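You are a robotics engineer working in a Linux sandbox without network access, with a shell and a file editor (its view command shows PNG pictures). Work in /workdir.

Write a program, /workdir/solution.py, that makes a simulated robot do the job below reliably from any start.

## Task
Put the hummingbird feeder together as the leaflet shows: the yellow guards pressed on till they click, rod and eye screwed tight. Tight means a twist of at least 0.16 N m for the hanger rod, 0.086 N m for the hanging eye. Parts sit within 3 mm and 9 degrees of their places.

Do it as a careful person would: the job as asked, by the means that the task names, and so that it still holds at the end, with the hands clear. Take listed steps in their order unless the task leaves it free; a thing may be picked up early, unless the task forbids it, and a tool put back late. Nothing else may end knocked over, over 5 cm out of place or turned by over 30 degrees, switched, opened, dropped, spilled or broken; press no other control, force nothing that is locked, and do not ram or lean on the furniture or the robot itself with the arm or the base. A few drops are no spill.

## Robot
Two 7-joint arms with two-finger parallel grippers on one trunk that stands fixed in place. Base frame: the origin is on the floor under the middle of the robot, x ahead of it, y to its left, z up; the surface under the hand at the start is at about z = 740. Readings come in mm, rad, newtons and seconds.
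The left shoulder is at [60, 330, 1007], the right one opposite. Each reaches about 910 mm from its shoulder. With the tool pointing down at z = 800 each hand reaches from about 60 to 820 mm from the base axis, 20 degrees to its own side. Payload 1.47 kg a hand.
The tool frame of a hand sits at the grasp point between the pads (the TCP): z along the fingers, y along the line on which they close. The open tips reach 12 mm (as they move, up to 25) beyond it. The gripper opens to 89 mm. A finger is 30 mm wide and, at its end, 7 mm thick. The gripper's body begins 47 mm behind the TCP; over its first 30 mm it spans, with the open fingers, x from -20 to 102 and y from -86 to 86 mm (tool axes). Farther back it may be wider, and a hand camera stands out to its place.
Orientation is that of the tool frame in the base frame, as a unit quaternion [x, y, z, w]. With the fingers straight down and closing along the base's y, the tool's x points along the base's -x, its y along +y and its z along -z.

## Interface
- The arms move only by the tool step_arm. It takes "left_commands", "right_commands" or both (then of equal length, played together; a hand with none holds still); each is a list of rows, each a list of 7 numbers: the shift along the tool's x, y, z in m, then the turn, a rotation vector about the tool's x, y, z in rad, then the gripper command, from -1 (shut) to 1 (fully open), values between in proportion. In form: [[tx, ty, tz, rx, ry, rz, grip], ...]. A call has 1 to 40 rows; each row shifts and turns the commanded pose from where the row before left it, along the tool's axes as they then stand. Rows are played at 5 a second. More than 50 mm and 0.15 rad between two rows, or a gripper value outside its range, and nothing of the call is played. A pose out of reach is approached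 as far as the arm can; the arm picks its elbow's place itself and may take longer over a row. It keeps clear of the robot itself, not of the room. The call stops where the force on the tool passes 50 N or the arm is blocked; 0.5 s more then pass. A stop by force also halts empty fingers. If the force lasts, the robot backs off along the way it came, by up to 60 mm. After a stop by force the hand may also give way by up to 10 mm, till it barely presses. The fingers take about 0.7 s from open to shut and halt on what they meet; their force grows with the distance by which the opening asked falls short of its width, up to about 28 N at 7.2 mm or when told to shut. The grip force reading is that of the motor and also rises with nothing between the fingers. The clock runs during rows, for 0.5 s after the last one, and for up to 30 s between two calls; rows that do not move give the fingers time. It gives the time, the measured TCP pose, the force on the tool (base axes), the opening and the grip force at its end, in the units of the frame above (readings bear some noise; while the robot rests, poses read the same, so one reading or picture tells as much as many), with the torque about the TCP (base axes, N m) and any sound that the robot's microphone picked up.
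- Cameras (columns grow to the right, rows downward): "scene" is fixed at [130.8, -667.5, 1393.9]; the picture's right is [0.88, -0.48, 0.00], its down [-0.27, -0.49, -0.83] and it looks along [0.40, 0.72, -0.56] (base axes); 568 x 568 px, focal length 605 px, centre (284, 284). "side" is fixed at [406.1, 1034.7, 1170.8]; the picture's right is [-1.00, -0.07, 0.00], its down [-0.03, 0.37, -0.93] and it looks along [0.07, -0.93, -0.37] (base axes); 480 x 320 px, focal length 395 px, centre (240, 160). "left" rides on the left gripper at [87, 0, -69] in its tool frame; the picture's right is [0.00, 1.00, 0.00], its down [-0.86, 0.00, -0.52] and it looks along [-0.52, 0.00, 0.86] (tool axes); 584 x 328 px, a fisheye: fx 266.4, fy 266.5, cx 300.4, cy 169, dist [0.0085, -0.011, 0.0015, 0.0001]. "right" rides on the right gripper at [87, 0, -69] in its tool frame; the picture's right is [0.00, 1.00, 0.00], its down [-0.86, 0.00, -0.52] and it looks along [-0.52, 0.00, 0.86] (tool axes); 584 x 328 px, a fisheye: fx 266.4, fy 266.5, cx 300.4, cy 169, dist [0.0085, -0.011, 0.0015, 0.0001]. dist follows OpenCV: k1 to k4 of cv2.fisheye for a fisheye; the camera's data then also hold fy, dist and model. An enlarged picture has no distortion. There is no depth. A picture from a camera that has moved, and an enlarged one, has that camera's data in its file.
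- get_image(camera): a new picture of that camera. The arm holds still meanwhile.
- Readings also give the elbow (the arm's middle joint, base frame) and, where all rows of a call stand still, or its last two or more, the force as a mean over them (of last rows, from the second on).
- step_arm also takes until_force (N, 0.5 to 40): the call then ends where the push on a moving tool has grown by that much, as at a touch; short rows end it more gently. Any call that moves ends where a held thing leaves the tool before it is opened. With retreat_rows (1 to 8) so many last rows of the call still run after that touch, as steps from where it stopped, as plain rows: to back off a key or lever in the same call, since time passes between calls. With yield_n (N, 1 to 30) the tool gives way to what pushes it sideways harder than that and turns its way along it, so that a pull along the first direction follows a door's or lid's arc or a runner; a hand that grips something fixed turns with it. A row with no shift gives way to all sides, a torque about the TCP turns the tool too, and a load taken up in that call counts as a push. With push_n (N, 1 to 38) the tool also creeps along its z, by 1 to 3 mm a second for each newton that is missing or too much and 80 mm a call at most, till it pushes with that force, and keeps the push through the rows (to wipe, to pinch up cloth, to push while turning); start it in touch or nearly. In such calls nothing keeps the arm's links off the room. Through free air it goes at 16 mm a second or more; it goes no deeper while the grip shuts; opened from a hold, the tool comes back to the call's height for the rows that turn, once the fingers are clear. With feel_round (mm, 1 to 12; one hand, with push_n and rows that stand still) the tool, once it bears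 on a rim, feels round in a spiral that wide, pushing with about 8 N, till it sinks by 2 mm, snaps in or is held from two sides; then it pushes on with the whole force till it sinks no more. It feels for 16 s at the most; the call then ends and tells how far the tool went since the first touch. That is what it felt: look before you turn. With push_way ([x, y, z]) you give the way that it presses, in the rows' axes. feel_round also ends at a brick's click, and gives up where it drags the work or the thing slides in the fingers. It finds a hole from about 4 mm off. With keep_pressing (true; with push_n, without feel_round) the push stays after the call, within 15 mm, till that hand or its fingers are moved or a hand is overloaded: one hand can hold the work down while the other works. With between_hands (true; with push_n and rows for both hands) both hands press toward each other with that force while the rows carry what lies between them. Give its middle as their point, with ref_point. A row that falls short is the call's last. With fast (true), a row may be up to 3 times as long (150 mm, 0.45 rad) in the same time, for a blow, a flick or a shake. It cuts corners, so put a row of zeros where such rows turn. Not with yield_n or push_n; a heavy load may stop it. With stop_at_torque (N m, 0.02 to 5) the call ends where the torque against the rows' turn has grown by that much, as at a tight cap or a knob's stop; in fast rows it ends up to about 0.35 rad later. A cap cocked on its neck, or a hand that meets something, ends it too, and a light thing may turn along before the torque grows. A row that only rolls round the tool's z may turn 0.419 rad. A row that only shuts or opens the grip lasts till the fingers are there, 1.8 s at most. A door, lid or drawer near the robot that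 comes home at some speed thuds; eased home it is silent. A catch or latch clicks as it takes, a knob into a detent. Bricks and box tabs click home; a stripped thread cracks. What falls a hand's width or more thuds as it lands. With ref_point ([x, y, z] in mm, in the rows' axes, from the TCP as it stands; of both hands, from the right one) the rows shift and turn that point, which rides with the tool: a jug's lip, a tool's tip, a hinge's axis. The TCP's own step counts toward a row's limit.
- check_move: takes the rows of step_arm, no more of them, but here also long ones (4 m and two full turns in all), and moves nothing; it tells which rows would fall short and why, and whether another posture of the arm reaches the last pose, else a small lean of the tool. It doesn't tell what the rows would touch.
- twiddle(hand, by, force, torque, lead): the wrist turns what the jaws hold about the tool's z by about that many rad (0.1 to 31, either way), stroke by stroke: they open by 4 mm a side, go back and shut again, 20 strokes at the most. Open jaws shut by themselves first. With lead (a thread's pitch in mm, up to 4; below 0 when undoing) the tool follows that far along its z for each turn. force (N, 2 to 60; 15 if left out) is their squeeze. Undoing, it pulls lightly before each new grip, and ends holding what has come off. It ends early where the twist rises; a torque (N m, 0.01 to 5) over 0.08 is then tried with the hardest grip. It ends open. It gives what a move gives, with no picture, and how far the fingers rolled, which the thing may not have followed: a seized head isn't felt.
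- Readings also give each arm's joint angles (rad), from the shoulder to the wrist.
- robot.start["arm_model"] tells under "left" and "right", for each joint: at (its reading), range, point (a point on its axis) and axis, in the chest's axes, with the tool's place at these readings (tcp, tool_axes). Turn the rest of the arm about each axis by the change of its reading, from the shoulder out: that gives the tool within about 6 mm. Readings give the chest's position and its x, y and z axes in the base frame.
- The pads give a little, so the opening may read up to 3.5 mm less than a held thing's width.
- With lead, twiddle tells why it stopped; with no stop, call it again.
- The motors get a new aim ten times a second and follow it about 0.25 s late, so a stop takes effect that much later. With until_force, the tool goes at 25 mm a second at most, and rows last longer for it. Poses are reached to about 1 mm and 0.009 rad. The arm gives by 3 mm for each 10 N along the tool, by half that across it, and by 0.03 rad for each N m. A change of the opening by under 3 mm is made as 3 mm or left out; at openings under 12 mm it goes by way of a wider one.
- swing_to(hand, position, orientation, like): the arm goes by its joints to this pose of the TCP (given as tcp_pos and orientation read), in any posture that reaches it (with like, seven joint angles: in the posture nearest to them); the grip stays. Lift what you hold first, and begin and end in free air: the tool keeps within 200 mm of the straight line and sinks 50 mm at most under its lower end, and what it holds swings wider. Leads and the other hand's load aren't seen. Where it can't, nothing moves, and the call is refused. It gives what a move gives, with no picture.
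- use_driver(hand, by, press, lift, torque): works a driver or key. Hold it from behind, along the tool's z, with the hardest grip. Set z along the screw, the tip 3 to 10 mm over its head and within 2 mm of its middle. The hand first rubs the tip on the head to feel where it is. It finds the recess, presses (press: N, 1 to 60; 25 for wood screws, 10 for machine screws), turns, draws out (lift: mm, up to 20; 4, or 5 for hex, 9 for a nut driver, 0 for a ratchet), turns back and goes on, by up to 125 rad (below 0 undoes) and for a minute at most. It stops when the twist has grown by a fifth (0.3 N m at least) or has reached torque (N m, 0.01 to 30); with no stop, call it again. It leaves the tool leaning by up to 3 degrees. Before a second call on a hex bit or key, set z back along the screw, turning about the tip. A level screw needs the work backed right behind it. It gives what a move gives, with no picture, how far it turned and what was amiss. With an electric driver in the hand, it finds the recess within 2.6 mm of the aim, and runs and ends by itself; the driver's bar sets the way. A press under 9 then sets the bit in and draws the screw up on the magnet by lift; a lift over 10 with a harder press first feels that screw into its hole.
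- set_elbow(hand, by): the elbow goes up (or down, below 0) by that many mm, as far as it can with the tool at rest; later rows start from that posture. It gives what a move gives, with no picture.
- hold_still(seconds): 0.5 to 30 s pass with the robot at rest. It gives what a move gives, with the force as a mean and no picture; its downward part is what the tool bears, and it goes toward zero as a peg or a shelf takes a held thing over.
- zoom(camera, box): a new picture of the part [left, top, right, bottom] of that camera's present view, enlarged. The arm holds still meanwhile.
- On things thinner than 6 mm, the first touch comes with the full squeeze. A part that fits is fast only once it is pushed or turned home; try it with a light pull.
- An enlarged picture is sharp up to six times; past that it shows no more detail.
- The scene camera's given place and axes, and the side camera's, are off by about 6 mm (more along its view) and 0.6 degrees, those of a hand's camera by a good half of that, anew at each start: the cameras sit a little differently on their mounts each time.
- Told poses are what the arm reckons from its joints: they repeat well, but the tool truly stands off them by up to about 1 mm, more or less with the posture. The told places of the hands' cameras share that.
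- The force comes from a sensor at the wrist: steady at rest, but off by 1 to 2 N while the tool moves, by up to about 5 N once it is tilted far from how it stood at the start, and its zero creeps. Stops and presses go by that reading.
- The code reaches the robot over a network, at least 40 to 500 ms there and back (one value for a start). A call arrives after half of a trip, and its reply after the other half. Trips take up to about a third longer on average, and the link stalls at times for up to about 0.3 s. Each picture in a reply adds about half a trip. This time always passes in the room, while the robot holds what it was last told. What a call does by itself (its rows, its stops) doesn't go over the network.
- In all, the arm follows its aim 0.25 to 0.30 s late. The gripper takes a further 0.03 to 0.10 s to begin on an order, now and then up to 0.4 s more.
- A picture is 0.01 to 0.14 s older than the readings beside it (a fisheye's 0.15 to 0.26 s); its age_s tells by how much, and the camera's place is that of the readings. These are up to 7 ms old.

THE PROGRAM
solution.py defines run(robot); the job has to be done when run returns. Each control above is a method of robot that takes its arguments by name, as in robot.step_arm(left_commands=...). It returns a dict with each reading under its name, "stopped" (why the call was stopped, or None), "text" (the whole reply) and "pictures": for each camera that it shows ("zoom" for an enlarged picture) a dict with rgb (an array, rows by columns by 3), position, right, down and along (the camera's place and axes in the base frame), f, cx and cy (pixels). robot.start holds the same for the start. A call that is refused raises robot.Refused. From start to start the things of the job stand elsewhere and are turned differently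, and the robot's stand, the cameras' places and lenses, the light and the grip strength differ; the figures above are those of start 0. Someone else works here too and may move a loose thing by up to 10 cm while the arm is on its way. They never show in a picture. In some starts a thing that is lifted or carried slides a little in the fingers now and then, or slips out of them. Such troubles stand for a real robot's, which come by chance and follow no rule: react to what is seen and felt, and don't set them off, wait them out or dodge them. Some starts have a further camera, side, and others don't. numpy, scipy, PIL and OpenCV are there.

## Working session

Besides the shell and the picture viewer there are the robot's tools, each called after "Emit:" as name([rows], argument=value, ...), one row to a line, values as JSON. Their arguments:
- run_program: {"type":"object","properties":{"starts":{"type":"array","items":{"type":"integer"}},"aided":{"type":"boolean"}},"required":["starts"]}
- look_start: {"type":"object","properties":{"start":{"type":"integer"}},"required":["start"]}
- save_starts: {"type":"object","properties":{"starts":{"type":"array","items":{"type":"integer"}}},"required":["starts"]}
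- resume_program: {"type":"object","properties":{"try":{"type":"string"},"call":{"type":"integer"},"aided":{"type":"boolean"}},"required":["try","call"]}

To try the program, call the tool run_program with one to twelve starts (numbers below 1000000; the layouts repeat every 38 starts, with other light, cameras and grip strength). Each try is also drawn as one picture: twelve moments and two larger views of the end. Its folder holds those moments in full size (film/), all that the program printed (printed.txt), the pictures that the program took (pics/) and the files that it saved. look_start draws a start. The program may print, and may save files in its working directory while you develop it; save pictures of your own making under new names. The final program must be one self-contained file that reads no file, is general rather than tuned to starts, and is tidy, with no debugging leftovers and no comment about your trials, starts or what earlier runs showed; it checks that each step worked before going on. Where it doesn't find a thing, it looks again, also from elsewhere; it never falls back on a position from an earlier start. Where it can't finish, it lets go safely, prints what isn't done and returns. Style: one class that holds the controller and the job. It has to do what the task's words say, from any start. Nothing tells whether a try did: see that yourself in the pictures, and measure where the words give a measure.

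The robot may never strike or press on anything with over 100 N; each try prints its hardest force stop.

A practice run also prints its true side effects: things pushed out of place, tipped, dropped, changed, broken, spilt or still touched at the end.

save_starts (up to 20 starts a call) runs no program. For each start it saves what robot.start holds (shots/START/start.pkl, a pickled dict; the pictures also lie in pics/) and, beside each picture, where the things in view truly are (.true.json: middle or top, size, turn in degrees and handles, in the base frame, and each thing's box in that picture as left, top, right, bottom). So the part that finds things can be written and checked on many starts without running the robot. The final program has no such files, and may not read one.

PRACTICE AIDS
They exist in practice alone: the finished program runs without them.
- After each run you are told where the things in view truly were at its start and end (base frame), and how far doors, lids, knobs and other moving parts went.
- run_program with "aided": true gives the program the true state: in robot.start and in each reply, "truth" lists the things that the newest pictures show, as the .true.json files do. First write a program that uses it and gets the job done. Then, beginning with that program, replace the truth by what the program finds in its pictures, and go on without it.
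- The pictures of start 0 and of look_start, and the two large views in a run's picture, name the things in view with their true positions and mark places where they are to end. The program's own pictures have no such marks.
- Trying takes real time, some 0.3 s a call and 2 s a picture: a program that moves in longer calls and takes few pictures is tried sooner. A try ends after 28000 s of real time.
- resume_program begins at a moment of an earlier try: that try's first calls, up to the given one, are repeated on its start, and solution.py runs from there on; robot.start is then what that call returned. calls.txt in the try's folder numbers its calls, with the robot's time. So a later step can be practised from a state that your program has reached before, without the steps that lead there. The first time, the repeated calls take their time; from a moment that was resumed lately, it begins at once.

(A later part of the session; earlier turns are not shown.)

```bash
cd /workdir && sed -n 1,380p src/50_job.py
```

```text
# ---------------------------------------------------------------- the job

TABLE_HEIGHT = 740.0
HOVER = 70.0                # height above a grip from which the hand looks at it
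MARGIN = 12.0               # gap kept on the way
LEAFLET_SLOPE = 0.36        # the leaflet leans back from the mat's far edge by this much for each mm of height
ATTEMPTS = 6
SIDE = {'left': 1, 'right': -1}
OTHER = {'left': 'right', 'right': 'left'}
PITCHES = (0, 15, -15, 30, -30, 42, 54)
STATIONS = ((560, 230), (470, 110), (680, 150), (470, 400), (660, 420))      # camera places on a hand's side
COVER_TOP = RIM + PLATE
ROD_FOOT = RIM + HUB_TOP

# Where each kind of part belongs within the feeder, and the height of the peg's top that it goes over.
SEATS = {
    'cover': ([frame(UP * RIM)], STUD_TOP),
    'flower': ([T @ frame([PORT_RADIUS, 0, COVER_TOP], T[:3, :3].T) for T in QUARTERS], RIM + PORT_TOP),
    'guard': ([T @ frame([PORT_RADIUS, 0, COVER_TOP + FLOWER_TOP]) for T in QUARTERS], RIM + PORT_TOP),
    'perch': ([T @ frame([POST_RADIUS, 0, COVER_TOP]) for T in QUARTERS], RIM + POST_TOP),
    'rod': ([frame(UP * ROD_FOOT)], STUD_TOP),
    'moat': ([frame(UP * (ROD_FOOT + COLLAR_TOP))], ROD_FOOT + ROD_TOP),
    'eye': ([frame(UP * (ROD_FOOT + COLLAR_TOP + MOAT_TOP))], ROD_FOOT + ROD_TOP),
}
# The screwed parts: the twist that is tight (N m), the thread's pitch, and the strokes that turn them
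# (how many at most, the width and height of the grip, degrees in each row).
THREADS = {
    'rod': Record(tight=0.16, lead=1.3, strokes=11, width=17.8, tips=COLLAR_TOP - 10, rate=23),
    'eye': Record(tight=0.086, lead=1.0, strokes=12, width=3.4, tips=26, rate=12),
}
SEATED_TWIST = 0.06         # N m; a part that takes this much has come to its seat
STROKE_START, STROKE_END = 135.0, -125.0        # the hand's roll, in degrees
LAST_TURN = 40.0            # degrees that one grip may turn to make a part tight


class Setback(Exception):
    """A step didn't go as planned and has to be begun afresh."""


class FeederJob:
    """Drives the robot and builds the feeder. Heights are reckoned from the top of the mat."""

    def __init__(self, robot):
        self.robot, self.last = robot, robot.start
        self.floor = dict.fromkeys(HANDS, TABLE_HEIGHT + MAT_THICKNESS)
        self.mount = dict.fromkeys(HANDS)
        self.opening = dict.fromkeys(HANDS, FULLY_OPEN)
        self.held = dict.fromkeys(HANDS)
        self.aim, self.shoulder, self.wide, self.lens, self.mat_colour = {}, {}, {}, {}, {}
        for hand in HANDS:
            self.aim[hand] = self.pose(hand)
            self.shoulder[hand] = (np.array(robot.start['chest position']) - UP * self.floor[hand]
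                                   + robot.start['arm_model'][hand]['point'][0])
            self.wide[hand] = make_view(robot.start['pictures'][hand], self.floor[hand], None)
            self.lens[hand] = np.linalg.inv(self.pose(hand)) @ self.wide[hand].told
        self.mat = None         # the mat's middle, axes and half sizes
        self.site = None        # where the feeder is to be built
        self.feeder = None      # the frame of the basin on its site, turned as the cover is
        self.parts = []         # those at rest; seat is a mounted part's frame within the feeder
        self.strays = []        # places of patches of colour that weren't recognised
        self.heard = ''
        self.setbacks = 0
        self.chance = np.random.default_rng(0)

    # ------------------------------------------------------------ moving

    def pose(self, hand):
        return frame(np.array(self.last[f'{hand}_tcp_pos']) - UP * self.floor[hand],
                     Rotation.from_quat(self.last[f'{hand}_orientation']).as_matrix())

    def width(self, hand):
        return self.last[f'{hand}_gripper_width']

    def force(self, hand):
        return np.array(self.last.get(f'{hand}_mean force', self.last[f'{hand}_contact_force']), float)

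    def facing(self, hand, place):
        return bearing(place[:2] - self.shoulder[hand][:2])

    def roll(self, hand, T):
        return wrap(tool_yaw(T) - self.facing(hand, T[:3, 3]))

    def between(self, hand, start, goal, pace):
        """Poses, one to a row, that lead straight from start to goal without passing the wrist's stop."""
        first, last = (np.array([*T[:3, 3], *tool_swing(T), self.facing(hand, T[:3, 3]) + self.roll(hand, T)])
                       for T in (start, goal))
        change = last - first
        count = max(np.linalg.norm(change[:3]) / pace,
                    (np.linalg.norm(change[3:6]) + np.radians(abs(change[6]))) / 0.145)
        return [frame(p[:3], Rotation.from_rotvec(p[3:6]).as_matrix() @ tool_axes(p[6]))
                for p in np.linspace(first, last, max(1, int(np.ceil(count))) + 1)[1:]]

    def follow(self, hand, poses, **stops):
        """Takes the tool through poses, a row each, and tells whether one of the stops cut that short."""
        for first in range(0, len(poses), 40):
            rows = []
            for T in poses[first:first + 40]:
                step = np.linalg.inv(self.aim[hand]) @ T
                rows.append(np.round([*step[:3, 3] / 1000, *Rotation.from_matrix(step[:3, :3]).as_rotvec(),
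                                      2 * self.opening[hand] / FULLY_OPEN - 1], 7).tolist())
                self.aim[hand] = T
            self.last = self.robot.step_arm(**{f'{hand}_commands': rows}, **stops)
            self.heard += self.last['text']
            if self.last['stopped'] or 'push_n' in stops:
                self.aim[hand] = self.pose(hand)
            if self.held[hand] and self.width(hand) < max(1.0, self.held[hand].width - 6):
                lost, self.held[hand] = self.held[hand], None
                raise Setback(f'the {lost.kind} slipped out of the fingers')
            if self.last['stopped'] and not stops:
                raise Setback(self.last['stopped'])
            if self.last['stopped']:
                return True
        return False

    def move(self, hand, *goals, pace=45.0, rest=1):
        """Moves the tool through free air, straight from goal to goal."""
        for _ in range(2):
            poses = [self.aim[hand]]
            for goal in goals:
                poses += self.between(hand, poses[-1], goal, pace) + [goal]
            self.follow(hand, poses[1:] + poses[-1:] * (rest - 1))
            miss = np.linalg.inv(self.aim[hand]) @ self.pose(hand)
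            distance, angle = np.linalg.norm(miss[:3, 3]), Rotation.from_matrix(miss[:3, :3]).magnitude()
            if distance < (1.5 if rest > 1 else 5.0) and angle < (0.012 if rest > 1 else 0.04):
                return
            self.follow(hand, poses[-1:] * 3)
            self.aim[hand], goals, rest = self.pose(hand), goals[-1:], 3
        if distance > 3.0 or angle > 0.03:
            raise Setback(f'the {hand} hand fell short of its goal')

    def settle(self, hand, goal):
        """Brings the tool to a nearby pose as exactly as the joints allow."""
        self.move(hand, goal, pace=10.0, rest=2)
        for _ in range(2):
            miss = goal[:3, 3] - self.pose(hand)[:3, 3]
            if np.hypot(*miss[:2]) > 0.35:
                self.follow(hand, [shifted(self.aim[hand], 0.7 * miss)] * 2)

    def lower(self, hand, depth, pace, force=4.0):
        """Lowers the tool by depth or until it touches, and tells whether it did touch."""
        start = self.aim[hand]
        touched = self.follow(hand, self.between(hand, start, raised(start, -depth), pace), until_force=force)
        self.aim[hand] = raised(start, self.aim[hand][2, 3] - start[2, 3])
        return touched

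    def rise(self, hand, height, pace=25.0, rest=1):
        self.move(hand, raised(self.aim[hand], height), pace=pace, rest=rest)

    def set_jaws(self, hand, opening):
        if opening != self.opening[hand]:
            self.opening[hand] = opening
            self.follow(hand, [self.aim[hand]])

    def bulk(self, hand, T):
        """The columns that the hand and its load take up in this pose."""
        movers, load = hand_columns(T, max(self.opening[hand], self.width(hand))), self.held[hand]
        return np.vstack([movers, columns(load.kind, T @ np.linalg.inv(load.hold))]) if load else movers

    def standing(self, without=None):
        """The columns of everything at rest."""
        return np.vstack([np.zeros((0, 5))] + [columns(part.kind, part.T) for part in self.parts if part is not without]
                         + [[[*place[:2], 0, 20, 12]] for place in self.strays])

    def leaflet_gap(self, movers):
        depth = (movers[:, :2] - self.mat.middle) @ self.mat.axes[:, 0] + movers[:, 4]
        return (self.mat.half[0] + 8 + LEAFLET_SLOPE * movers[:, 2] - depth).min()

    def lifted(self, hand, T, standing=None):
        """The pose, raised as far as it takes to keep the hand and its load clear of everything."""
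        movers = self.bulk(hand, T)
        sideways, above = gaps(movers, self.standing() if standing is None else standing)
        return raised(T, MARGIN - min(above[sideways < MARGIN].min(initial=MARGIN), movers[:, 2].min()))

    def travel(self, hand, goal, rest=1):
        """Takes the hand to a pose, over whatever is in the way but no higher than it must."""
        corners = [self.aim[hand], goal]
        if self.mat is not None and apart(corners[0][:3, 3], goal[:3, 3]) > 25:
            for index, T in enumerate(corners[:]):
                sweep = self.leaflet_gap(np.array([[*T[:2, 3], T[2, 3] + 40, 0, 115]]))
                if sweep < 0:
                    corners.insert(-1 if index else 1, shifted(T, np.append(sweep * self.mat.axes[:, 0], 0)))
        standing = self.standing()
        path = [T for a, b in zip(corners, corners[1:]) for T in self.between(hand, a, b, 12.0)]
        heights = [(T[2, 3], self.lifted(hand, T, standing)[2, 3]) for T in path]
        level = max([needed for height, needed in heights if needed > height + 1], default=None)
        if level is not None:
            corners = [corners[0]] + [raised(T, max(0, level - T[2, 3])) for T in corners] + [goal]
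        self.move(hand, *[b for a, b in zip(corners, corners[1:]) if not np.allclose(a, b)] or [goal], rest=rest)

    def cramp(self, hand):
        """How far the upper arm has turned out of its easy posture, in rad."""
        return np.abs(np.take(self.last[f'{hand}_joint angles'], [0, 2])).max()

    def park(self, hand):
        """Takes a hand out of the way, and its arm back to an easy posture."""
        T = frame([380, 440 * SIDE[hand], 250], tool_axes(0))
        if np.linalg.norm(self.aim[hand][:3, 3] - T[:3, 3]) > 10:
            self.travel(hand, T)
        if self.cramp(hand) > 0.9:
            self.last = self.robot.swing_to(hand=hand, position=(T[:3, 3] + UP * self.floor[hand]).tolist(),
                                            orientation=Rotation.from_matrix(T[:3, :3]).as_quat().tolist(),
                                            like=EASY_POSTURE)
            self.aim[hand] = self.pose(hand)

    def take_over(self, hand):
        """Gets a hand ready to work alone."""
        self.park(OTHER[hand])
        if self.cramp(hand) > 1.6:
            self.park(hand)

    def unwind(self, hand):
        """Rolls the wrist to the middle of its range."""
        model = self.robot.start['arm_model'][hand]
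        angle = np.degrees(self.last[f'{hand}_joint angles'][6]) * np.sign(model['axis'][6][2])
        start = self.aim[hand]
        self.follow(hand, [rolled(start, -part) for part in np.linspace(0, angle, 10)])

    # ------------------------------------------------------------ looking

    def view_of(self, hand, picture):
        view, load = make_view(picture, self.floor[hand], self.mount[hand]), self.held[hand]
        view.screens = placed(finger_solids(self.width(hand)), self.pose(hand))
        view.load = placed(KINDS[load.kind].solids, self.carried(hand)) if load else []
        return view

    def picture(self, hand):
        return self.view_of(hand, self.robot.get_image(camera=hand)['pictures'][hand])

    def zoom(self, hand, point, radius):
        wide, camera = self.wide[hand], self.pose(hand) @ self.lens[hand]
        if self.mount[hand] is not None:
            camera = camera @ self.mount[hand]
        half = wide.f * np.arctan(radius / np.linalg.norm(point - camera[:3, 3]))
        box = np.clip(project(wide, point, camera) + [[-half], [half]], 0, wide.rgb.shape[1::-1])
        if np.ptp(box, axis=0).min() < half:
            raise Setback('a thing is out of view')
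        return self.view_of(hand, self.robot.zoom(camera=hand, box=box.ravel().tolist())['pictures']['zoom'])

    def carried(self, hand):
        return self.pose(hand) @ np.linalg.inv(self.held[hand].hold)

    def loose(self, kind=None):
        return [part for part in self.parts if part.seat is None and kind in (None, part.kind)]

    def mounted(self, kind=None):
        return [part for part in self.parts if part.seat is not None and kind in (None, part.kind)]

    def forget(self, part):
        self.parts = [other for other in self.parts if other is not part]

    def inside_mat(self, places):
        """How far places lie inside the mat's edge."""
        return (self.mat.half - np.abs((places[..., :2] - self.mat.middle) @ self.mat.axes)).min(axis=-1)

    def ground(self, place, radius):
        """The height on which a thing at this place rests, and whether it can lie level there."""
        if self.mounted('cover') and apart(place, self.feeder[:3, 3]) < 88:
            return COVER_TOP, False
        depth = self.inside_mat(place)
        return (0.0 if depth > 0 else -MAT_THICKNESS), depth > 0.6 * radius + 5 or depth < -radius - 5

    def measure_mat(self, views):
        points = []
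        for hand, view in views.items():
            self.mat_colour[hand] = mat_colour(view)
            if self.mat_colour[hand] is None:
                raise Setback('the mat is not in view')
            mask = colour_masks(view, self.mat_colour[hand])['mat'] & (sight(view, all_pixels(view))[..., 2] < -0.5)
            mask = cv2.morphologyEx(mask.astype(np.uint8), cv2.MORPH_OPEN, np.ones((5, 5), np.uint8))
            _, labels, stats, _ = cv2.connectedComponentsWithStats(mask)
            points.append(on_level(view, all_pixels(view)[labels == 1 + stats[1:, 4].argmax()], 0)[:, :2])
        points = np.vstack(points)
        axes = turn('z', wrap(cv2.minAreaRect(points.astype(np.float32))[2], 90))[:2, :2]
        low, high = np.percentile(points @ axes, [0.05, 99.95], axis=0)
        self.mat = Record(middle=axes @ (low + high) / 2, axes=axes, half=(high - low) / 2)

    def look_from(self, hand, place):
        """Sets the hand's camera high over a place, looking straight down."""
        self.take_over(hand)
        axes = tool_axes(0, 31)
        self.travel(hand, frame([*place[:2], 335] - axes @ self.lens[hand][:3, 3], axes), rest=3)

    def examine(self, hand, kinds, place):
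        """Takes a close look at a place and notes the part, of one of these kinds, that lies there."""
        size = max(KINDS[kind].size for kind in kinds)
        view = self.zoom(hand, place, size + 20 if size > 90 else 50)
        ground, level = self.ground(place, 30 if 'perch' in kinds else min(size, 25))
        view.screens += [solid for solid in self.feeder_solids(place, 80) if skin(solid)[:, 2].max() > ground + 1]
        kind, T, quality = identify(view, colour_masks(view, self.mat_colour[hand]), kinds,
                                    unit(place - view.T[:3, 3]), ground, level)
        if quality < 0.3:
            return None
        part = Record(kind=kind, T=T, seat=None, level=level or (lean(T) < 2 and abs(T[2, 3]) < 1))
        for other in self.loose(kind):
            if apart(middle(other), middle(part)) < 0.5 * KINDS[kind].size + 5:
                self.forget(other)
        self.parts.append(part)
        if len(self.loose(kind) + self.mounted(kind)) > KINDS[kind].count:
            self.forget(self.loose(kind)[0])
        return part

    def bare_cover(self, view):
        """The pixels in which the mounted cover should show with nothing on it."""
        bare = paint(view, [carry(cover.T, KINDS['cover'].skins[0]) for cover in self.mounted('cover')])
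        for part in self.parts:
            if part.kind == 'basin':
                bare &= ~paint(view, [carry(part.T, KINDS['basin'].hulls[1])], 4)
            elif part.kind != 'cover':
                bare &= ~surroundings(view, part, 3)
        return bare

    def scan(self, hand):
        """Brings the list of loose parts up to date with a wide picture."""
        view = self.picture(hand)
        masks, pixels = colour_masks(view, self.mat_colour[hand]), all_pixels(view)
        drop, places = -sight(view, pixels)[..., 2], on_level(view, pixels, 6)
        areas = ((view.T[2, 3] - 6) / view.f) ** 2 / np.maximum(drop, 0.1) ** 3
        local = np.abs((places[..., :2] - self.mat.middle) @ self.mat.axes)
        clear = (drop > 0.6) & in_picture(view, pixels, 12) & ~paint(view, [skin(s) for s in view.screens], 3)
        searched = clear & np.all(local < self.mat.half + (-4, 70), axis=-1)
        taken = {id(part): surroundings(view, part, 5) for part in self.parts}
        for part in self.loose():
            drawn = outline(view, part.kind, part.T)
            shown = drawn & clear & ~np.any([drawn & False] + [m for key, m in taken.items() if key != id(part)], 0)
            if shown.sum() > 0.7 * drawn.sum() > 20 and masks[KINDS[part.kind].colour][shown].mean() < 0.25:
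                self.forget(part)
        known = np.any([clear & False] + [taken[id(part)] for part in self.parts], axis=0)
        bare = self.bare_cover(view)
        self.strays = [place for place in self.strays if not sample(clear.astype(np.uint8), project(view, place))[0]]
        for colour in ('red', 'white', 'black', 'yellow'):
            mask = (masks[colour] & searched).astype(np.uint8)
            mask = cv2.morphologyEx(mask, cv2.MORPH_CLOSE if colour == 'black' else cv2.MORPH_OPEN, np.ones((3, 3)))
            count, labels = cv2.connectedComponents(mask)
            lost = colour != 'red' and colour in [KINDS[kind].colour for kind in self.missing()]
            for label in range(1, count):
                patch = (labels == label) & (~known | (bare & lost))
                area = areas[patch].sum()
                if area < (350 if colour == 'white' else 90):
                    continue
                pixel = np.average(pixels[patch], axis=0, weights=areas[patch])
                on_cover = self.ground(on_level(view, pixel, COVER_TOP + 6), 0)[0] > 0
                place = on_level(view, pixel, 6 + COVER_TOP * on_cover)
                kinds = [kind for kind in kinds_for(colour, area) if len(self.mounted(kind)) < KINDS[kind].count]
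                part = kinds and self.examine(hand, kinds, place)
                if part:
                    known |= surroundings(view, part, 5)
                    bare &= ~surroundings(view, part, 5)
                elif self.inside_mat(place) > 0:
                    self.strays.append(place)

    def missing(self):
        return [kind for kind, model in KINDS.items() if len(self.loose(kind) + self.mounted(kind)) < model.count]

    def survey(self, stations=STATIONS):
        """Looks the table over, from more and more places until every part is accounted for."""
        for index, (x, y) in enumerate(stations):
            for hand in sorted(HANDS, key=lambda hand: -self.aim[hand][0, 3]):
                if index == 0 or self.missing():
                    self.set_jaws(hand, 0.0 if index % 2 else FULLY_OPEN)
                    self.look_from(hand, (x, y * SIDE[hand]))
                    self.scan(hand)

    def locate(self, view, part, span):
        """Where a part that lies near its noted place truly is."""
        all_round = part.kind not in ('cover', 'flower', 'perch', 'eye') and lean(part.T) < 45
        frames = [swung(part.T, middle(part), angle) for angle in ((0,) if all_round else range(-12, 13, 4))]
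        view.screens += self.feeder_solids(middle(part), 70, lambda other: other is not part)
        T, share = refine(view, KINDS[part.kind].solids, frames, span, freedom(part.T, part.level))
        if share < 0.4:
            self.forget(part)
            raise Setback(f'the {part.kind} is not where it was')
        return T

    def feeder_solids(self, point, radius, wanted=lambda part: True):
        """Those solids of the mounted parts that come within radius of a point."""
        return [solid for part in self.mounted() if wanted(part)
                for solid, points in zip(placed(KINDS[part.kind].solids, part.T), KINDS[part.kind].skins)
                if np.linalg.norm(carry(part.T, [*points, points.mean(axis=0)]) - point, axis=1).min() < radius]

    def set_feeder(self, T):
```

```bash
cd /workdir && sed -n 381,730p src/50_job.py
```

```text
        self.feeder = T
        for part in self.mounted():
            part.T = T @ part.seat

    def locate_feeder(self, hand, point, radius, span=6, swing=12, doubt=0):
        """Refits the feeder's frame in a picture of a point of it. It may have moved by span and turned
        by swing degrees; with no swing, only its round middle is matched. Shifts below doubt are ignored."""
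        slack = ('eye',) if swing > 12 else ('flower', 'perch', 'eye')
        view = self.zoom(hand, point, radius)
        view.screens += view.load + self.feeder_solids(point, 2 * radius, lambda part: part.kind in slack)
        solids = self.feeder_solids(point, 1.3 * radius, lambda part: part.kind not in slack)
        if not swing or not self.mounted('cover'):
            swing, axis = 0, self.feeder[:3, 3]
            solids = [solid for solid in solids if solid.form == 'lathe' and apart(solid.T[:3, 3], axis) < 1]
        frames = [swung(self.feeder, point, angle) for angle in range(-swing, swing + 1, 4)]
        T, share = refine(view, placed(solids, np.linalg.inv(self.feeder)), frames, span,
                          (2, 2, 1e-3, 1e-5, 1e-5, 0.05 if swing else 1e-5))
        if share < 0.35:
            raise Setback('the feeder is not where it was')
        if apart(T[:3, 3], self.feeder[:3, 3]) >= doubt:
            self.set_feeder(T)

    def look_at_feeder(self, hand, span):
        """Finds the feeder anew from high up, however it has turned."""
        self.look_from(hand, self.feeder[:3, 3] + [-70, 60 * SIDE[hand], 0])
        self.locate_feeder(hand, carry(self.feeder, UP * RIM), 110 + span, span, swing=44)

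    def locate_load(self, hand, lifted):
        """Refits how the held part sits in the fingers. Before it is lifted, its height is sure; after
        that it can only have slid down and tipped between the pads."""
        load, T, axes = self.held[hand], self.carried(hand), self.pose(hand)[:3, :3]
        model, pinch = KINDS[load.kind], frame(load.pinch)
        view = self.zoom(hand, carry(T, UP * min(model.middle[2], 25)), min(model.size + 10, 60))
        solids = placed(model.solids, np.linalg.inv(pinch))
        if lifted:
            frames = [nudge(T @ pinch, np.radians([0, 0, 0, 0, angle, 0]), axes) for angle in range(-12, 13, 3)]
            T, share = refine(view, solids, frames, 9, (0.05, 0.5, 3, 0.005, 0.04, 0.02), axes, axes[:, 0])
        else:
            T, share = refine(view, solids, [T @ pinch], 5, (2, 1, 0.02, 0.003, 0.003, 0.03), axes)
        if share < 0.35:
            raise Setback(f'the {load.kind} sits badly in the fingers')
        load.hold = pinch @ np.linalg.inv(T) @ self.pose(hand)

    # ------------------------------------------------------------ getting ready

    def touch_mat(self, hand):
        """Feels for the height of the mat."""
        place = self.free_spots(hand, self.shoulder[hand] + 450 * heading(-15 * SIDE[hand]), 25)[0][1]
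        self.take_over(hand)
        self.set_jaws(hand, 0.0)
        above = frame(place + UP * (tip_reach(0) + 12), tool_axes(self.facing(hand, place)))
        self.travel(hand, raised(above, 30))
        self.move(hand, above, pace=15.0)
        if not self.lower(hand, 30, 1.5, force=3.0):
            raise Setback('the mat was not felt')
        error = self.pose(hand)[2, 3] - tip_reach(0)
        if abs(error) > 8:
            self.rise(hand, HOVER)
            raise Setback('something lies on the mat where it was felt for')
        self.floor[hand] += error
        self.aim[hand] = raised(self.aim[hand], -error)
        self.rise(hand, HOVER)

    def calibrate(self, hand):
        """Finds how the camera truly sits on the hand, by looking at one part from several sides."""
        def awkwardness(part):
            distance = apart(middle(part), self.shoulder[hand])
            return (abs(distance - 470) + max(0, -SIDE[hand] * middle(part)[1]) + 60 * self.jitter()
                    + 150 * (part.kind == 'guard'))
        part = min((part for part in self.loose() if part.level and lean(part.T) < 1
                    and part.kind in ('flower', 'guard', 'perch', 'moat')), key=awkwardness, default=None)
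        if part is None:
            raise Setback('there is no part to check the camera on')
        model, place = KINDS[part.kind], part.T[:3, 3]
        self.take_over(hand)
        self.set_jaws(hand, FULLY_OPEN)
        views, marks = [], []
        for roll, height, aside in ((-120, 60, 0), (-60, 80, -75), (0, 190, 0), (60, 80, 75), (120, 60, 0)):
            axes = tool_axes(self.facing(hand, place) + roll)
            self.travel(hand, self.lifted(hand, frame(middle(part) + UP * height + aside * axes[:, 1], axes)), rest=3)
            views.append(self.zoom(hand, middle(part), model.size + 26))
            marks.append(project(views[-1], self.locate(views[-1], part, 20)[:3, 3]))

        def misses(x):
            mount = nudge(np.eye(4), x[:6])
            return np.concatenate([(project(view, place + [*x[6:], 0], view.told @ mount) - mark) / view.f
                                   * np.linalg.norm(view.told[:3, 3] - place) for view, mark in zip(views, marks)]
                                  + [x[:3] / 30, x[3:6] / 0.06])

        def scene(x, view):
            return model.solids, nudge(part.T, [*x[6:8], 0, 0, 0, x[8]]), view.told @ nudge(np.eye(4), x[:6])

        x, share = edge_fit(views, scene, [*least_squares(misses, np.zeros(8)).x, 0],
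                            (3, 3, 3, 0.01, 0.01, 0.01, 2, 2, 0.1), spans=(1.0, 0.8, 0.6, 0.4), gap=0.7)
        if share < 0.4 or np.abs(misses(x[:8])).max() > 2:
            raise Setback(f'the pictures of the {hand} camera do not agree')
        self.mount[hand] = nudge(np.eye(4), x[:6])

    def look_round(self, stations):
        views = {}
        for hand in HANDS:
            self.look_from(hand, (STATIONS[0][0], STATIONS[0][1] * SIDE[hand]))
            views[hand] = self.picture(hand)
        self.measure_mat(views)
        self.parts = []
        self.survey(stations)

    # ------------------------------------------------------------ planning

    def jitter(self):
        """A random cost that grows with the setbacks, so that a failed plan isn't simply repeated."""
        return self.chance.random() * min(self.setbacks, 3)

    def strain(self, hand, T):
        """How near a pose is to the ends of the arm's ranges; infinite beyond them."""
        wrist = T[:3, 3] - TOOL_LENGTH * T[:3, 2] - self.shoulder[hand]
        along = wrist @ T[:3, 2]
        stretch = np.hypot(along, np.linalg.norm(wrist - along * T[:3, 2]) - WRIST_OFFSET)
        roll, across = self.roll(hand, T), -SIDE[hand] * T[1, 3]
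        if stretch > ARM_REACH or abs(roll) > ROLL_RANGE or across > 220:
            return np.inf
        return (roll / ROLL_RANGE) ** 4 + max(0, across + 50) / 100 + max(0, stretch - 600) / 30

    def pose_cost(self, hand, T, opening, standing):
        """How awkward it is to come down into a pose; infinite where that can't be done."""
        strain = max(self.strain(hand, T), self.strain(hand, raised(T, HOVER)))
        if strain == np.inf:
            return strain
        movers = hand_columns(T, opening)
        gap = min(clearance(movers, standing), self.leaflet_gap(movers) + 4)
        return strain + 12 / min(gap, 20) if gap > 1.5 and movers[:, 2].min() > -MAT_THICKNESS else np.inf

    def plan(self, part, choices, ends, hands=HANDS, standing=None):
        """The best hand and grip to take a part to one of ends(hand, grip): (cost, tool pose, seat) triples."""
        standing = self.standing(part) if standing is None else standing
        starts = [(grip.cost + self.jitter() + self.pose_cost(hand, part.T @ grip.hold, jaw_opening(grip.width), standing),
                   hand, grip) for grip in choices for hand in hands]
        plans = []
        for cost, hand, grip in sorted((start for start in starts if start[0] < np.inf), key=lambda start: start[0]):
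            best = Record(cost=min([plan.cost for plan in plans], default=np.inf), end=None)
            for extra, end, seat in ends(hand, grip):
                if cost + extra < best.cost:
                    total = cost + extra + self.pose_cost(hand, end, jaw_opening(grip.width), standing)
                    if total < best.cost:
                        best = Record(cost=total, hand=hand, part=part, grip=grip, end=end, seat=seat)
            if best.end is not None or plans:
                plans.append(best if best.end is not None else plans[-1])
            if len(plans) > 60:
                break
        return plans[-1] if plans else None

    def grips_on(self, part, pitches):
        return grips(part, self.ground(middle(part), 0)[0] if part.seat is None else part.T[2, 3], pitches)

    def mat_grid(self, step):
        ticks = [np.arange(-half, half, step) for half in self.mat.half]
        places = self.mat.middle + np.array(list(itertools.product(*ticks))) @ self.mat.axes.T
        return np.column_stack([places, np.zeros(len(places))])

    def free_spots(self, hand, near, radius, without=None):
        """The best places on the mat, as (cost, place), for a hand to set down a thing of this radius."""
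        places, standing = self.mat_grid(30), self.standing(without)
        if self.site is not None:
            standing = np.vstack([standing, [*self.site[:2], 0, 0, 115]])
        gap = (np.linalg.norm(places[:, None, :2] - standing[:, :2], axis=2) - standing[:, 4]).min(axis=1, initial=200)
        gap = np.minimum(gap, self.inside_mat(places) + 5) - radius
        reach = np.linalg.norm(places[:, :2] - self.shoulder[hand][:2], axis=1)
        costs = (100 / np.clip(gap, 1, 60) + np.linalg.norm(places - near * [1, 1, 0], axis=1) / 300
                 + np.maximum(0, np.abs(reach - 480) - 110) / 30 + np.maximum(0, -SIDE[hand] * places[:, 1]) / 100)
        spots = [(costs[i] + self.jitter(), places[i]) for i in np.argsort(costs)[:8] if gap[i] > 5]
        if not spots:
            raise Setback('there is no free place on the mat')
        return sorted(spots, key=lambda spot: spot[0])

    def plan_shift(self, part, choices, hands=HANDS, target=None):
        """A plan to set a part down in a handy place (or on target), upright or else nearer to that."""
        model = KINDS[part.kind]
        radius = np.linalg.norm(model.points[:, :2] - model.middle[:2], axis=1).max()
        near = middle(part) if self.feeder is None else self.site
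        spots = {hand: [(0, target)] if target is not None else self.free_spots(hand, near, radius + 8, part)
                 for hand in hands}
        rolls = range(-135, 136, 90 if part.kind == 'perch' else 45)     # a perch can then be gripped either way

        def ends(hand, grip):
            for (cost, place), roll in itertools.product(spots[hand], rolls):
                yield cost, frame(place, turn('z', self.facing(hand, place) + roll)) @ grip.landing, None

        for wanted, play in ((0, model.rights), (90, 7), (180, 20)):
            plan = self.plan(part, list(landings(part.kind, choices, wanted, play)), ends, hands)
            if plan or lean(part.T) < wanted + 45:
                return plan
        return None

    def plan_mount(self, part):
        """A plan to take a part straight to one of its open seats."""
        if not part.level or lean(part.T) > 2:
            return None
        taken = [other.seat[:3, 3] for other in self.mounted(part.kind)]
        seats = [seat for seat in SEATS[part.kind][0] if all(apart(seat[:3, 3], place) > 1 for place in taken)]
        step = {'cover': 90, 'flower': 60, 'perch': 360}.get(part.kind, 30)
        seats = [seat @ frame(axes=turn('z', angle)) for seat in seats for angle in range(0, 360, step)]

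        def ends(hand, grip):
            for seat in seats:
                end = self.feeder @ seat @ grip.hold
                yield (abs(self.roll(hand, end) - 110) / 40 if part.kind in THREADS else 0), end, seat

        choices = [grip for grip in self.grips_on(part, [0]) if grip.handle == 0]
        return self.plan(part, choices, ends)

    # ------------------------------------------------------------ handling

    def reach_round(self, plan):
        """Looks at a part from above, and comes down with the open jaws around it."""
        hand, part, grip = plan.hand, plan.part, plan.grip
        model = KINDS[part.kind]
        self.set_jaws(hand, jaw_opening(grip.width))
        self.travel(hand, raised(part.T @ grip.hold, HOVER), rest=3)
        if part.seat is None:
            self.scan(hand)
            if not any(other is part for other in self.parts):
                raise Setback(f'the {part.kind} has been moved')
        if part.seat is None or part.kind == 'perch':
            part.T = self.locate(self.zoom(hand, middle(part), min(model.size + 16, 75)), part, 10)
        else:
            self.locate_feeder(hand, carry(part.T, UP * 10), 60, swing=0)
        if part.seat is None:
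            self.forget(part)
        pose = part.T @ grip.hold
        tips = self.bulk(hand, pose)[:, 2].min()
        depth = np.clip(carry(part.T, model.points)[:, 2].max() - tips + 6, 10, 40)
        self.move(hand, raised(pose, max(depth, HOVER - 15)), raised(pose, depth), pace=25.0)
        if self.lower(hand, depth, 5.0, force=5.0):
            if self.pose(hand)[2, 3] > pose[2, 3] + (2 if part.level else 6):
                raise Setback(f'the fingers met something on the way to the {part.kind}')
            self.rise(hand, 1.0)

    def close_on(self, hand, part, width):
        self.set_jaws(hand, 0.0)
        if not -3.5 < self.width(hand) - width < 3 or self.width(hand) < 1:
            raise Setback(f'the fingers did not close on the {part.kind}')

    def pick(self, plan):
        hand, part = plan.hand, plan.part
        self.take_over(hand)
        self.reach_round(plan)
        self.close_on(hand, part, plan.grip.width)
        hold = np.linalg.inv(part.T) @ self.pose(hand)
        hold[:3, 3] += hold[:3, 1] * -(hold[:3, 1] @ (hold[:3, 3] - plan.grip.hold[:3, 3]))
        self.held[hand] = Record(kind=part.kind, hold=hold, pinch=plan.grip.pinch, width=plan.grip.width)
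        if plan.seat is not None:
            self.locate_load(hand, lifted=False)
        self.rise(hand, 20, pace=10.0)

    def release(self, hand, width):
        self.held[hand] = None
        self.set_jaws(hand, jaw_opening(width))

    def set_down(self, plan):
        """Sets the held part down where planned, and looks how it came to rest."""
        hand, kind = plan.hand, plan.part.kind
        self.travel(hand, raised(plan.end, 15))
        self.lower(hand, 15, 4.0)
        place = carry(self.carried(hand), KINDS[kind].middle)
        self.release(hand, plan.grip.width)
        self.rise(hand, HOVER + KINDS[kind].size, rest=3)
        part = self.examine(hand, [kind], np.array([*place[:2], min(place[2], 10) if kind != 'basin' else RIM]))
        if part is None:
            raise Setback(f'the {kind} is not where it was set down')
        return part

    def shift(self, part, target=None):
        plan = self.plan_shift(part, self.grips_on(part, PITCHES), target=target)
        if plan is None:
            self.make_room(part)
            return part
        self.pick(plan)
        return self.set_down(plan)

    def make_room(self, part):
        """Takes away the nearest neighbour of a part that can't be got at."""
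        for other in sorted(self.loose(), key=lambda other: apart(middle(other), middle(part)))[1:4]:
            if other.kind not in ('basin', 'cover') and apart(middle(other), middle(part)) < 150:
                plan = self.plan_shift(other, self.grips_on(other, PITCHES))
                if plan:
                    self.pick(plan)
                    self.set_down(plan)
                    return
        raise Setback(f'the {part.kind} cannot be reached')

    def find(self, kind):
        if not self.loose(kind):
            self.survey()
        if not self.loose(kind):
            raise Setback(f'no loose {kind} is to be seen')
        return min(self.loose(kind), key=lambda part: -middle(part)[1] * (1 if kind == 'guard' else -1)
                   + 200 * self.jitter())

    def put_on(self, hand, seat):
        """Lowers the held part over its peg, as far as it goes by itself."""
        def sunk():
            return goal[2, 3] + entry - self.pose(hand)[2, 3]

        kind = self.held[hand].kind
        entry = SEATS[kind][1] - seat[2, 3]
        depth = 4.0 if kind in THREADS else entry - (1.5 if kind == 'guard' else 0)
        radius = max(KINDS[kind].beads[0, 4], PAD_HALF)
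        for attempt in range(3):
            goal = self.feeder @ seat @ self.held[hand].hold
            outward = goal[:3, 1] * np.sign(goal[1, 1] * SIDE[hand])
            aside = -radius * goal[:3, 0] if radius < 40 else (radius + 40) * outward
            self.travel(hand, self.lifted(hand, shifted(raised(goal, entry + 14), aside)), rest=3)
            self.locate_load(hand, lifted=True)
            self.locate_feeder(hand, carry(self.feeder @ seat, UP * (entry - 8)), 50,
                               swing=0 if kind in ('rod', 'moat', 'eye') else 12, doubt=5 if kind == 'cover' else 0)
            goal = self.feeder @ seat @ self.held[hand].hold
            self.move(hand, raised(goal, max(entry + 8, self.aim[hand][2, 3] - goal[2, 3])), pace=25.0)
            self.settle(hand, raised(goal, entry + 5))
            self.lower(hand, depth + 7, 2.0)
            if 2.5 < sunk() < depth - 2:
                self.lower(hand, depth + 2 - sunk(), 2.0, force=8.0)
            if sunk() < depth - 2 and attempt:
                self.follow(hand, [self.aim[hand]] * 3, push_n=8, feel_round=4)
            if sunk() >= depth - 2:
                return
            self.rise(hand, max(sunk(), 0) + 10, pace=8.0)
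        raise Setback(f'the {kind} does not go over its peg')

    def bring(self, kind):
        """Takes a loose part of this kind to its seat, and gives it with the hand that still holds it."""
        part = self.find(kind)
        for _ in range(5):
            plan = self.plan_mount(part)
            if plan:
                if kind == 'cover':     # once in the hand, it hides most of the basin
                    self.take_over(plan.hand)
                    self.travel(plan.hand, raised(plan.end, HOVER), rest=3)
                    self.locate_feeder(plan.hand, carry(self.feeder, UP * RIM), 100, span=12)
                self.pick(plan)
                self.put_on(plan.hand, plan.seat)
                part = Record(kind=kind, T=self.feeder @ plan.seat, seat=plan.seat, level=True, fast=False)
                self.parts.append(part)
                self.held[plan.hand] = None
                return plan.hand, part, plan.grip
            part = self.shift(part)
        raise Setback(f'the {kind} cannot be taken to its seat')

    def check_seat(self, hand, part):
        """Looks whether a part sits where it belongs; one that doesn't counts as loose again."""
        self.locate_feeder(hand, carry(part.T, UP * 5), 60, swing=0 if part.kind == 'moat' else 12)
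```

```bash
cd /workdir && sed -n 731,1061p src/50_job.py
```

```text
        if part.kind == 'cover':
            return
        T = self.locate(self.zoom(hand, middle(part), KINDS[part.kind].size + 16), part, 8)
        if apart(T[:3, 3], part.T[:3, 3]) > 2.2:
            self.forget(part)
            raise Setback(f'the {part.kind} does not sit in its place')

    # ------------------------------------------------------------ the steps

    def place_basin(self):
        """Clears a site that both hands reach, and sets the basin on it."""
        def crowding(places, part):
            room = {'cover': 92, 'flower': 104, 'guard': 104, 'eye': 140}.get(part.kind, 124)
            standing = columns(part.kind, part.T)
            return (np.linalg.norm(places[:, None, :2] - standing[:, :2], axis=2) - standing[:, 4]).min(axis=1) < room

        basin = self.find('basin')
        places = np.vstack([basin.T[:3, 3] * [1, 1, 0], self.mat_grid(10)])
        reach = np.max([np.linalg.norm(places[:, :2] - self.shoulder[hand][:2], axis=1) for hand in HANDS], axis=0)
        distance = np.linalg.norm(places - places[0], axis=1)
        costs = (distance / 300 + (distance > 0) + np.abs(places[:, 1]) / 150 + np.maximum(0, reach - 590) / 30
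                 + sum(crowding(places, part) * (4 if part.kind == 'cover' else 1.5)
                       for part in self.loose() if part is not basin))
        fit = (reach < 615) & (self.inside_mat(places) > 75) & (np.abs(places[:, 1]) < 110) & (places[:, 0] > 420)
        self.site = places[np.where(fit, costs, costs + 1000 + reach).argmin()]
        for _ in range(8):
            blockers = [part for part in self.loose() if part.kind != 'basin' and crowding(self.site[None], part)[0]]
            if blockers:
                self.shift(blockers[0])
            elif apart(self.find('basin').T[:3, 3], self.site) > 8:
                self.shift(self.find('basin'), self.site)
            else:
                basin = self.find('basin')
                basin.seat = np.eye(4)
                self.set_feeder(frame(basin.T[:3, 3] * [1, 1, 0], turn('z', 45)))
                return
        raise Setback('the basin is not on its site')

    def add(self, kind, count):
        """Sees to it that so many parts of this kind sit on the feeder."""
        if self.feeder is None:
            self.place_basin()
        while len(self.mounted(kind)) < count:
            self.heard = ''
            hand, part, grip = self.bring(kind)
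            self.release(hand, grip.width)
            self.rise(hand, HOVER, rest=3)
            self.check_seat(hand, part)
            part.fast = kind != 'guard' or 'snap' in self.heard
        for part in self.mounted(kind):
            if not part.fast:
                self.click(part)

    def reach_for(self, hands, poses, opening, standing):
        """The hand and the pose, of those given, that are the least awkward."""
        cost, hand, pose = min(((self.pose_cost(hand, T, opening, standing) + self.jitter(), hand, T)
                                for hand in hands for T in poses), key=lambda choice: choice[0])
        if cost == np.inf:
            raise Setback('there is no room for the hand')
        return hand, pose

    def press(self, hand, force, until=None):
        """Builds up a downward push in small steps, giving way sideways, until a sound is heard."""
        self.follow(hand, [self.aim[hand]] * 2)
        zero, self.heard = self.force(hand), ''
        for _ in range(16):
            push = self.force(hand) - zero
            if push[2] > force - 1.5 or (until and until in self.heard):
                return
            step = np.array([*np.clip(0.2 * push[:2], -1, 1), -np.clip((force - push[2]) / 2, 1, 3)])
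            self.follow(hand, [shifted(self.aim[hand], step / 2)] + [shifted(self.aim[hand], step)] * 3)

    def click(self, guard):
        """Presses a guard home with the shut fingertips."""
        top = carry(guard.T, UP * (GUARD_TOP + 1.5 + tip_reach(0)))
        hand, pose = self.reach_for(HANDS, [frame(top, tool_axes(yaw)) for yaw in range(0, 360, 15)], 0,
                                    self.standing(guard))
        self.take_over(hand)
        self.set_jaws(hand, 0.0)
        self.travel(hand, raised(pose, 14))
        self.move(hand, raised(pose, 3), pace=8.0)
        self.press(hand, 39, until='snap')
        guard.fast = 'snap' in self.heard
        self.move(hand, raised(pose, 3), raised(pose, 30), pace=12.0)
        if not guard.fast:
            raise Setback('a guard did not click')

    def wind(self, hand, part, sweep, rate, centre):
        """Presses on the gripped part and turns it clockwise; tells whether the twist rose on the way."""
        start, lead = raised(self.aim[hand], -3.5), THREADS[part.kind].lead
        self.follow(hand, [raised(start, 1.5), start])
        angles = np.linspace(0, sweep, max(1, int(np.ceil(sweep / rate))) + 1)[1:]
        rose = self.follow(hand, [raised(swung(start, centre, -angle), -lead * angle / 360) for angle in angles],
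                           stop_at_torque=SEATED_TWIST)
        self.note_turn(hand, part)
        if not rose:
            self.follow(hand, [raised(self.aim[hand], 3.0)])
        return rose

    def note_turn(self, hand, part):
        """Notes that a screwed part is turned as the hand that grips it."""
        part.T = frame(part.T[:3, 3], turn('z', tool_yaw(self.pose(hand))))
        part.seat = np.linalg.inv(self.feeder) @ part.T

    def grip_from_above(self, hand, part):
        """Grips a part on its thread, with the tool along its axis and as much turn to go as may be.
        Gives the twist that was read just before the fingers closed."""
        thread, facing = THREADS[part.kind], self.facing(hand, part.T[:3, 3])
        self.set_jaws(hand, 38.0)
        for extra in (0, 60, 120):      # the eye's ring may have turned unseen
            ring = (STROKE_START + facing - bearing(part.T[:, 0]) - extra) % 180
            roll = STROKE_START - (ring if part.kind == 'eye' else 0)
            pose = frame(carry(part.T, UP * (thread.tips + tip_reach(thread.width))), tool_axes(facing + roll))
            if apart(self.aim[hand][:3, 3], pose[:3, 3]) > 10:
                self.travel(hand, raised(pose, HOVER))
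            start, back = self.aim[hand], roll - self.roll(hand, self.aim[hand])
            self.follow(hand, [rolled(start, angle) for angle in np.linspace(0, back, 2 + int(abs(back) / 23))[1:]])
            self.move(hand, pose, pace=15.0, rest=3)
            self.locate_feeder(hand, carry(part.T, UP * (20 if part.kind == 'rod' else -10)), 60, span=9, swing=0)
            self.settle(hand, frame([*part.T[:2, 3], pose[2, 3]], pose[:3, :3]))
            zero = self.twist_felt(hand, part)
            self.set_jaws(hand, 0.0)
            if max(1, thread.width - 3.5) < self.width(hand) < thread.width + 3:
                return zero
            self.set_jaws(hand, 38.0)
        raise Setback(f'the fingers did not close on the {part.kind}')

    def screw_down(self, hand, part):
        """Turns a part down its thread, stroke by stroke, until the twist rises twice running."""
        thread = THREADS[part.kind]
        for _ in range(thread.strokes):
            self.grip_from_above(hand, part)
            sweep = self.roll(hand, self.aim[hand]) - STROKE_END
            if (self.wind(hand, part, sweep, thread.rate, self.aim[hand][:3, 3])
                    and self.wind(hand, part, 20, 4, self.aim[hand][:3, 3])):
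                break
        self.set_jaws(hand, 38.0)

    def twist_felt(self, hand, part):
        """The twist on the hand about a part's axis, with the sensor's offset still in it."""
        arm = (self.pose(hand)[:3, 3] - part.T[:3, 3]) / 1000
        return (self.last[f'{hand}_moment'] + np.cross(arm, self.force(hand)))[2]

    def twist_tight(self, hand, part, zero):
        """Turns the gripped part on in small steps until it is well tight, and lets go of it. zero is
        what twist_felt gave for the free hand; it drifts with the pose, so it is read again at the end."""
        tight, twists, turned = THREADS[part.kind].tight, [0.0, 0.0], 0.0
        while min(twists[-2:]) < 1.5 * tight and twists[-1] < 1.8 * tight and turned < LAST_TURN:
            step = np.clip(30 * (1.5 * tight - twists[-1]), 1.0, 5.0)
            self.follow(hand, [swung(self.aim[hand], part.T[:3, 3], -step)] * 3)
            twists.append(self.twist_felt(hand, part) - zero)
            turned += step
        self.note_turn(hand, part)
        self.follow(hand, [raised(self.aim[hand], self.pose(hand)[2, 3] - self.aim[hand][2, 3])])
        self.set_jaws(hand, 38.0)
        self.follow(hand, [self.aim[hand]] * 2)
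        part.fast = np.mean(sorted(twists)[-2:]) + zero - self.twist_felt(hand, part) > 1.3 * tight

    def holding_poses(self, hand):
        """Poses in which a hand presses on the cover between two flowers, leaning out to its own side."""
        for way, skew in itertools.product(bearing(self.feeder[:, 0]) + np.arange(45, 360, 90), (0, -20, 20)):
            if abs(wrap(way + skew - 90 * SIDE[hand])) < 60:
                corner = self.feeder[:3, 3] + 54 * heading(way) + UP * (COVER_TOP + 2)
                axes = tool_axes(way + skew, -30)
                yield abs(skew) / 20, frame(corner - axes @ [PAD_HALF, 0, tip_reach(0)], axes)

    def plan_tightening(self, rod):
        """A plan for one hand to grip the rod's nut from aside; rest is where the other holds the feeder."""
        def ends(_, grip):
            return [(0, swung(rod.T @ grip.hold, rod.T[:3, 3], -LAST_TURN), None)]

        plans, choices = [], [grip for grip in self.grips_on(rod, [-30]) if grip.handle == 1]
        for hand in HANDS:
            handy = [grip for grip in choices
                     if abs(wrap(tool_yaw(rod.T @ grip.hold) - 90 * SIDE[hand] - LAST_TURN / 2)) < 50]
            for extra, rest in self.holding_poses(OTHER[hand]):
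                extra += self.pose_cost(OTHER[hand], rest, 0, self.standing())
                plan = extra < np.inf and self.plan(rod, handy, ends, [hand],
                                                    np.vstack([self.standing(rod), hand_columns(rest, 0)]))
                if plan:
                    plans.append(Record(**{**vars(plan), 'cost': plan.cost + extra, 'rest': rest}))
        if not plans:
            raise Setback('there is no room to tighten the rod')
        return min(plans, key=lambda plan: plan.cost)

    def tighten_rod(self, hand, rod):
        """Twists the rod tight by its nut, while the other hand keeps the feeder from turning."""
        self.rise(hand, HOVER)
        self.look_at_feeder(hand, 20)
        plan = self.plan_tightening(rod)
        hand, holder = plan.hand, OTHER[plan.hand]
        self.take_over(hand)
        self.reach_round(plan)
        start = self.aim[hand]
        self.set_jaws(holder, 0.0)
        self.travel(holder, raised(plan.rest, HOVER))
        self.move(holder, raised(plan.rest, 2), pace=15.0)
        self.press(holder, 15)
        for _ in range(3):
            self.move(hand, start, rest=2)
            zero = self.twist_felt(hand, rod)
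            self.close_on(hand, rod, plan.grip.width)
            self.twist_tight(hand, rod, zero)
            if rod.fast:
                break
        self.move(holder, raised(plan.rest, 3), raised(plan.rest, HOVER), pace=15.0)
        self.park(holder)
        self.rise(hand, HOVER + 40)

    def tighten_eye(self, hand, eye):
        """Twists the eye tight by its ring, pressing so that the feeder doesn't turn along."""
        for force in (12, 17, 22):
            zero = self.grip_from_above(hand, eye)
            self.press(hand, force)
            self.twist_tight(hand, eye, zero)
            if eye.fast:
                break
        self.rise(hand, HOVER)

    def screw_on(self, kind):
        if self.mounted(kind):
            hand, part = self.nearer_hand(), self.mounted(kind)[0]
            self.take_over(hand)
        else:
            hand, part, _ = self.bring(kind)
            self.wind(hand, part, self.roll(hand, self.aim[hand]) - STROKE_END, 8, part.T[:3, 3])
        self.screw_down(hand, part)
        (self.tighten_rod if kind == 'rod' else self.tighten_eye)(hand, part)
        if not part.fast:
            raise Setback(f'the {kind} did not get tight')

    def nearer_hand(self):
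        return 'left' if self.feeder[1, 3] + 40 * (self.jitter() - self.jitter()) > 0 else 'right'

    def inspect(self):
        """Looks at every part on the feeder once more, and turns back a perch that has crept round."""
        self.look_at_feeder(self.nearer_hand(), 20)
        for perch in self.mounted('perch'):
            plan = self.plan(perch, [grip for grip in self.grips_on(perch, [0]) if grip.handle == 0],
                             lambda _, grip: [(0, perch.T @ grip.hold, None)])
            if plan is None:
                continue
            hand = plan.hand
            self.take_over(hand)
            self.set_jaws(hand, jaw_opening(plan.grip.width))
            for _ in range(3):
                self.travel(hand, raised(perch.T @ plan.grip.hold, HOVER), rest=3)
                self.locate_feeder(hand, carry(perch.T, [-25, 0, 5]), 70)
                T = self.locate(self.zoom(hand, middle(perch), 45), perch, 5)
                if abs(wrap(bearing(T[:, 0]) - bearing(perch.T[:, 0]))) < 5:
                    break
                self.reach_round(plan)
                self.close_on(hand, perch, plan.grip.width)
                self.move(hand, self.feeder @ perch.seat @ plan.grip.hold)
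                self.release(hand, plan.grip.width)
                self.set_feeder(self.feeder)

    # ------------------------------------------------------------ the whole

    def let_go(self):
        """Frees both hands: what they hold is set down on the mat."""
        for hand in HANDS:
            load = self.held[hand]
            if not load:
                self.set_jaws(hand, min(FULLY_OPEN, self.width(hand) + 12) if self.width(hand) > 1 else 0.0)
            if self.mat is not None and self.aim[hand][2, 3] < 245:
                self.follow(hand, self.between(hand, self.aim[hand], raised(self.aim[hand], 40), 10.0))
        for hand in HANDS:
            load = self.held[hand]
            if load:
                part = Record(kind=load.kind, T=self.carried(hand))
                plan = self.plan_shift(part, [Record(hold=load.hold, width=load.width, cost=0)], [hand])
                if plan is None:
                    raise Setback(f'there is nowhere to set the {load.kind} down')
                self.set_down(plan)

    def recover(self):
        self.let_go()
        if self.mounted('cover'):
            self.look_at_feeder(self.nearer_hand(), 110)
        else:       # the bare basin is looked for like any loose part
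            self.parts, self.feeder = self.loose(), None
        if self.mat is not None:
            self.survey()

    def persist(self, step, *details):
        """Does a step, and after a setback puts things in order and tries again."""
        for self.setbacks in range(ATTEMPTS):
            try:
                if self.setbacks:
                    self.recover()
                return step(*details)
            except (Setback, self.robot.Refused) as setback:
                print(f'Setback: {setback}.')
        raise Setback('too many setbacks')

    def steps(self):
        yield 'looking round', self.look_round, STATIONS[:1]
        for hand in HANDS:
            yield f'feeling for the mat with the {hand} hand', self.touch_mat, hand
            yield f'checking the {hand} camera', self.calibrate, hand
        yield 'looking round again', self.look_round, STATIONS
        yield 'the basin', self.place_basin
        for kind in ('cover', 'flower', 'guard', 'perch', 'rod', 'moat', 'eye'):
            for count in range(1, KINDS[kind].count + 1):
                name = f'{kind} {count}' if KINDS[kind].count > 1 else f'the {kind}'
                yield (name, self.screw_on, kind) if kind in THREADS else (name, self.add, kind, count)
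        yield 'the last check', self.inspect

    def run(self):
        to_do = list(self.steps())
        try:
            for hand in HANDS:
                self.unwind(hand)
            while to_do:
                self.persist(*to_do[0][1:])
                to_do.pop(0)
        except Setback:
            print('Not done: ' + ', '.join(step[0] for step in to_do) + '.')
        else:
            print('The feeder is put together.')
        try:
            self.let_go()
            for hand in HANDS:
                self.park(hand)
        except (Setback, self.robot.Refused) as setback:
            print(f'The hands could not be cleared: {setback}.')


def run(robot):
    FeederJob(robot).run()
```

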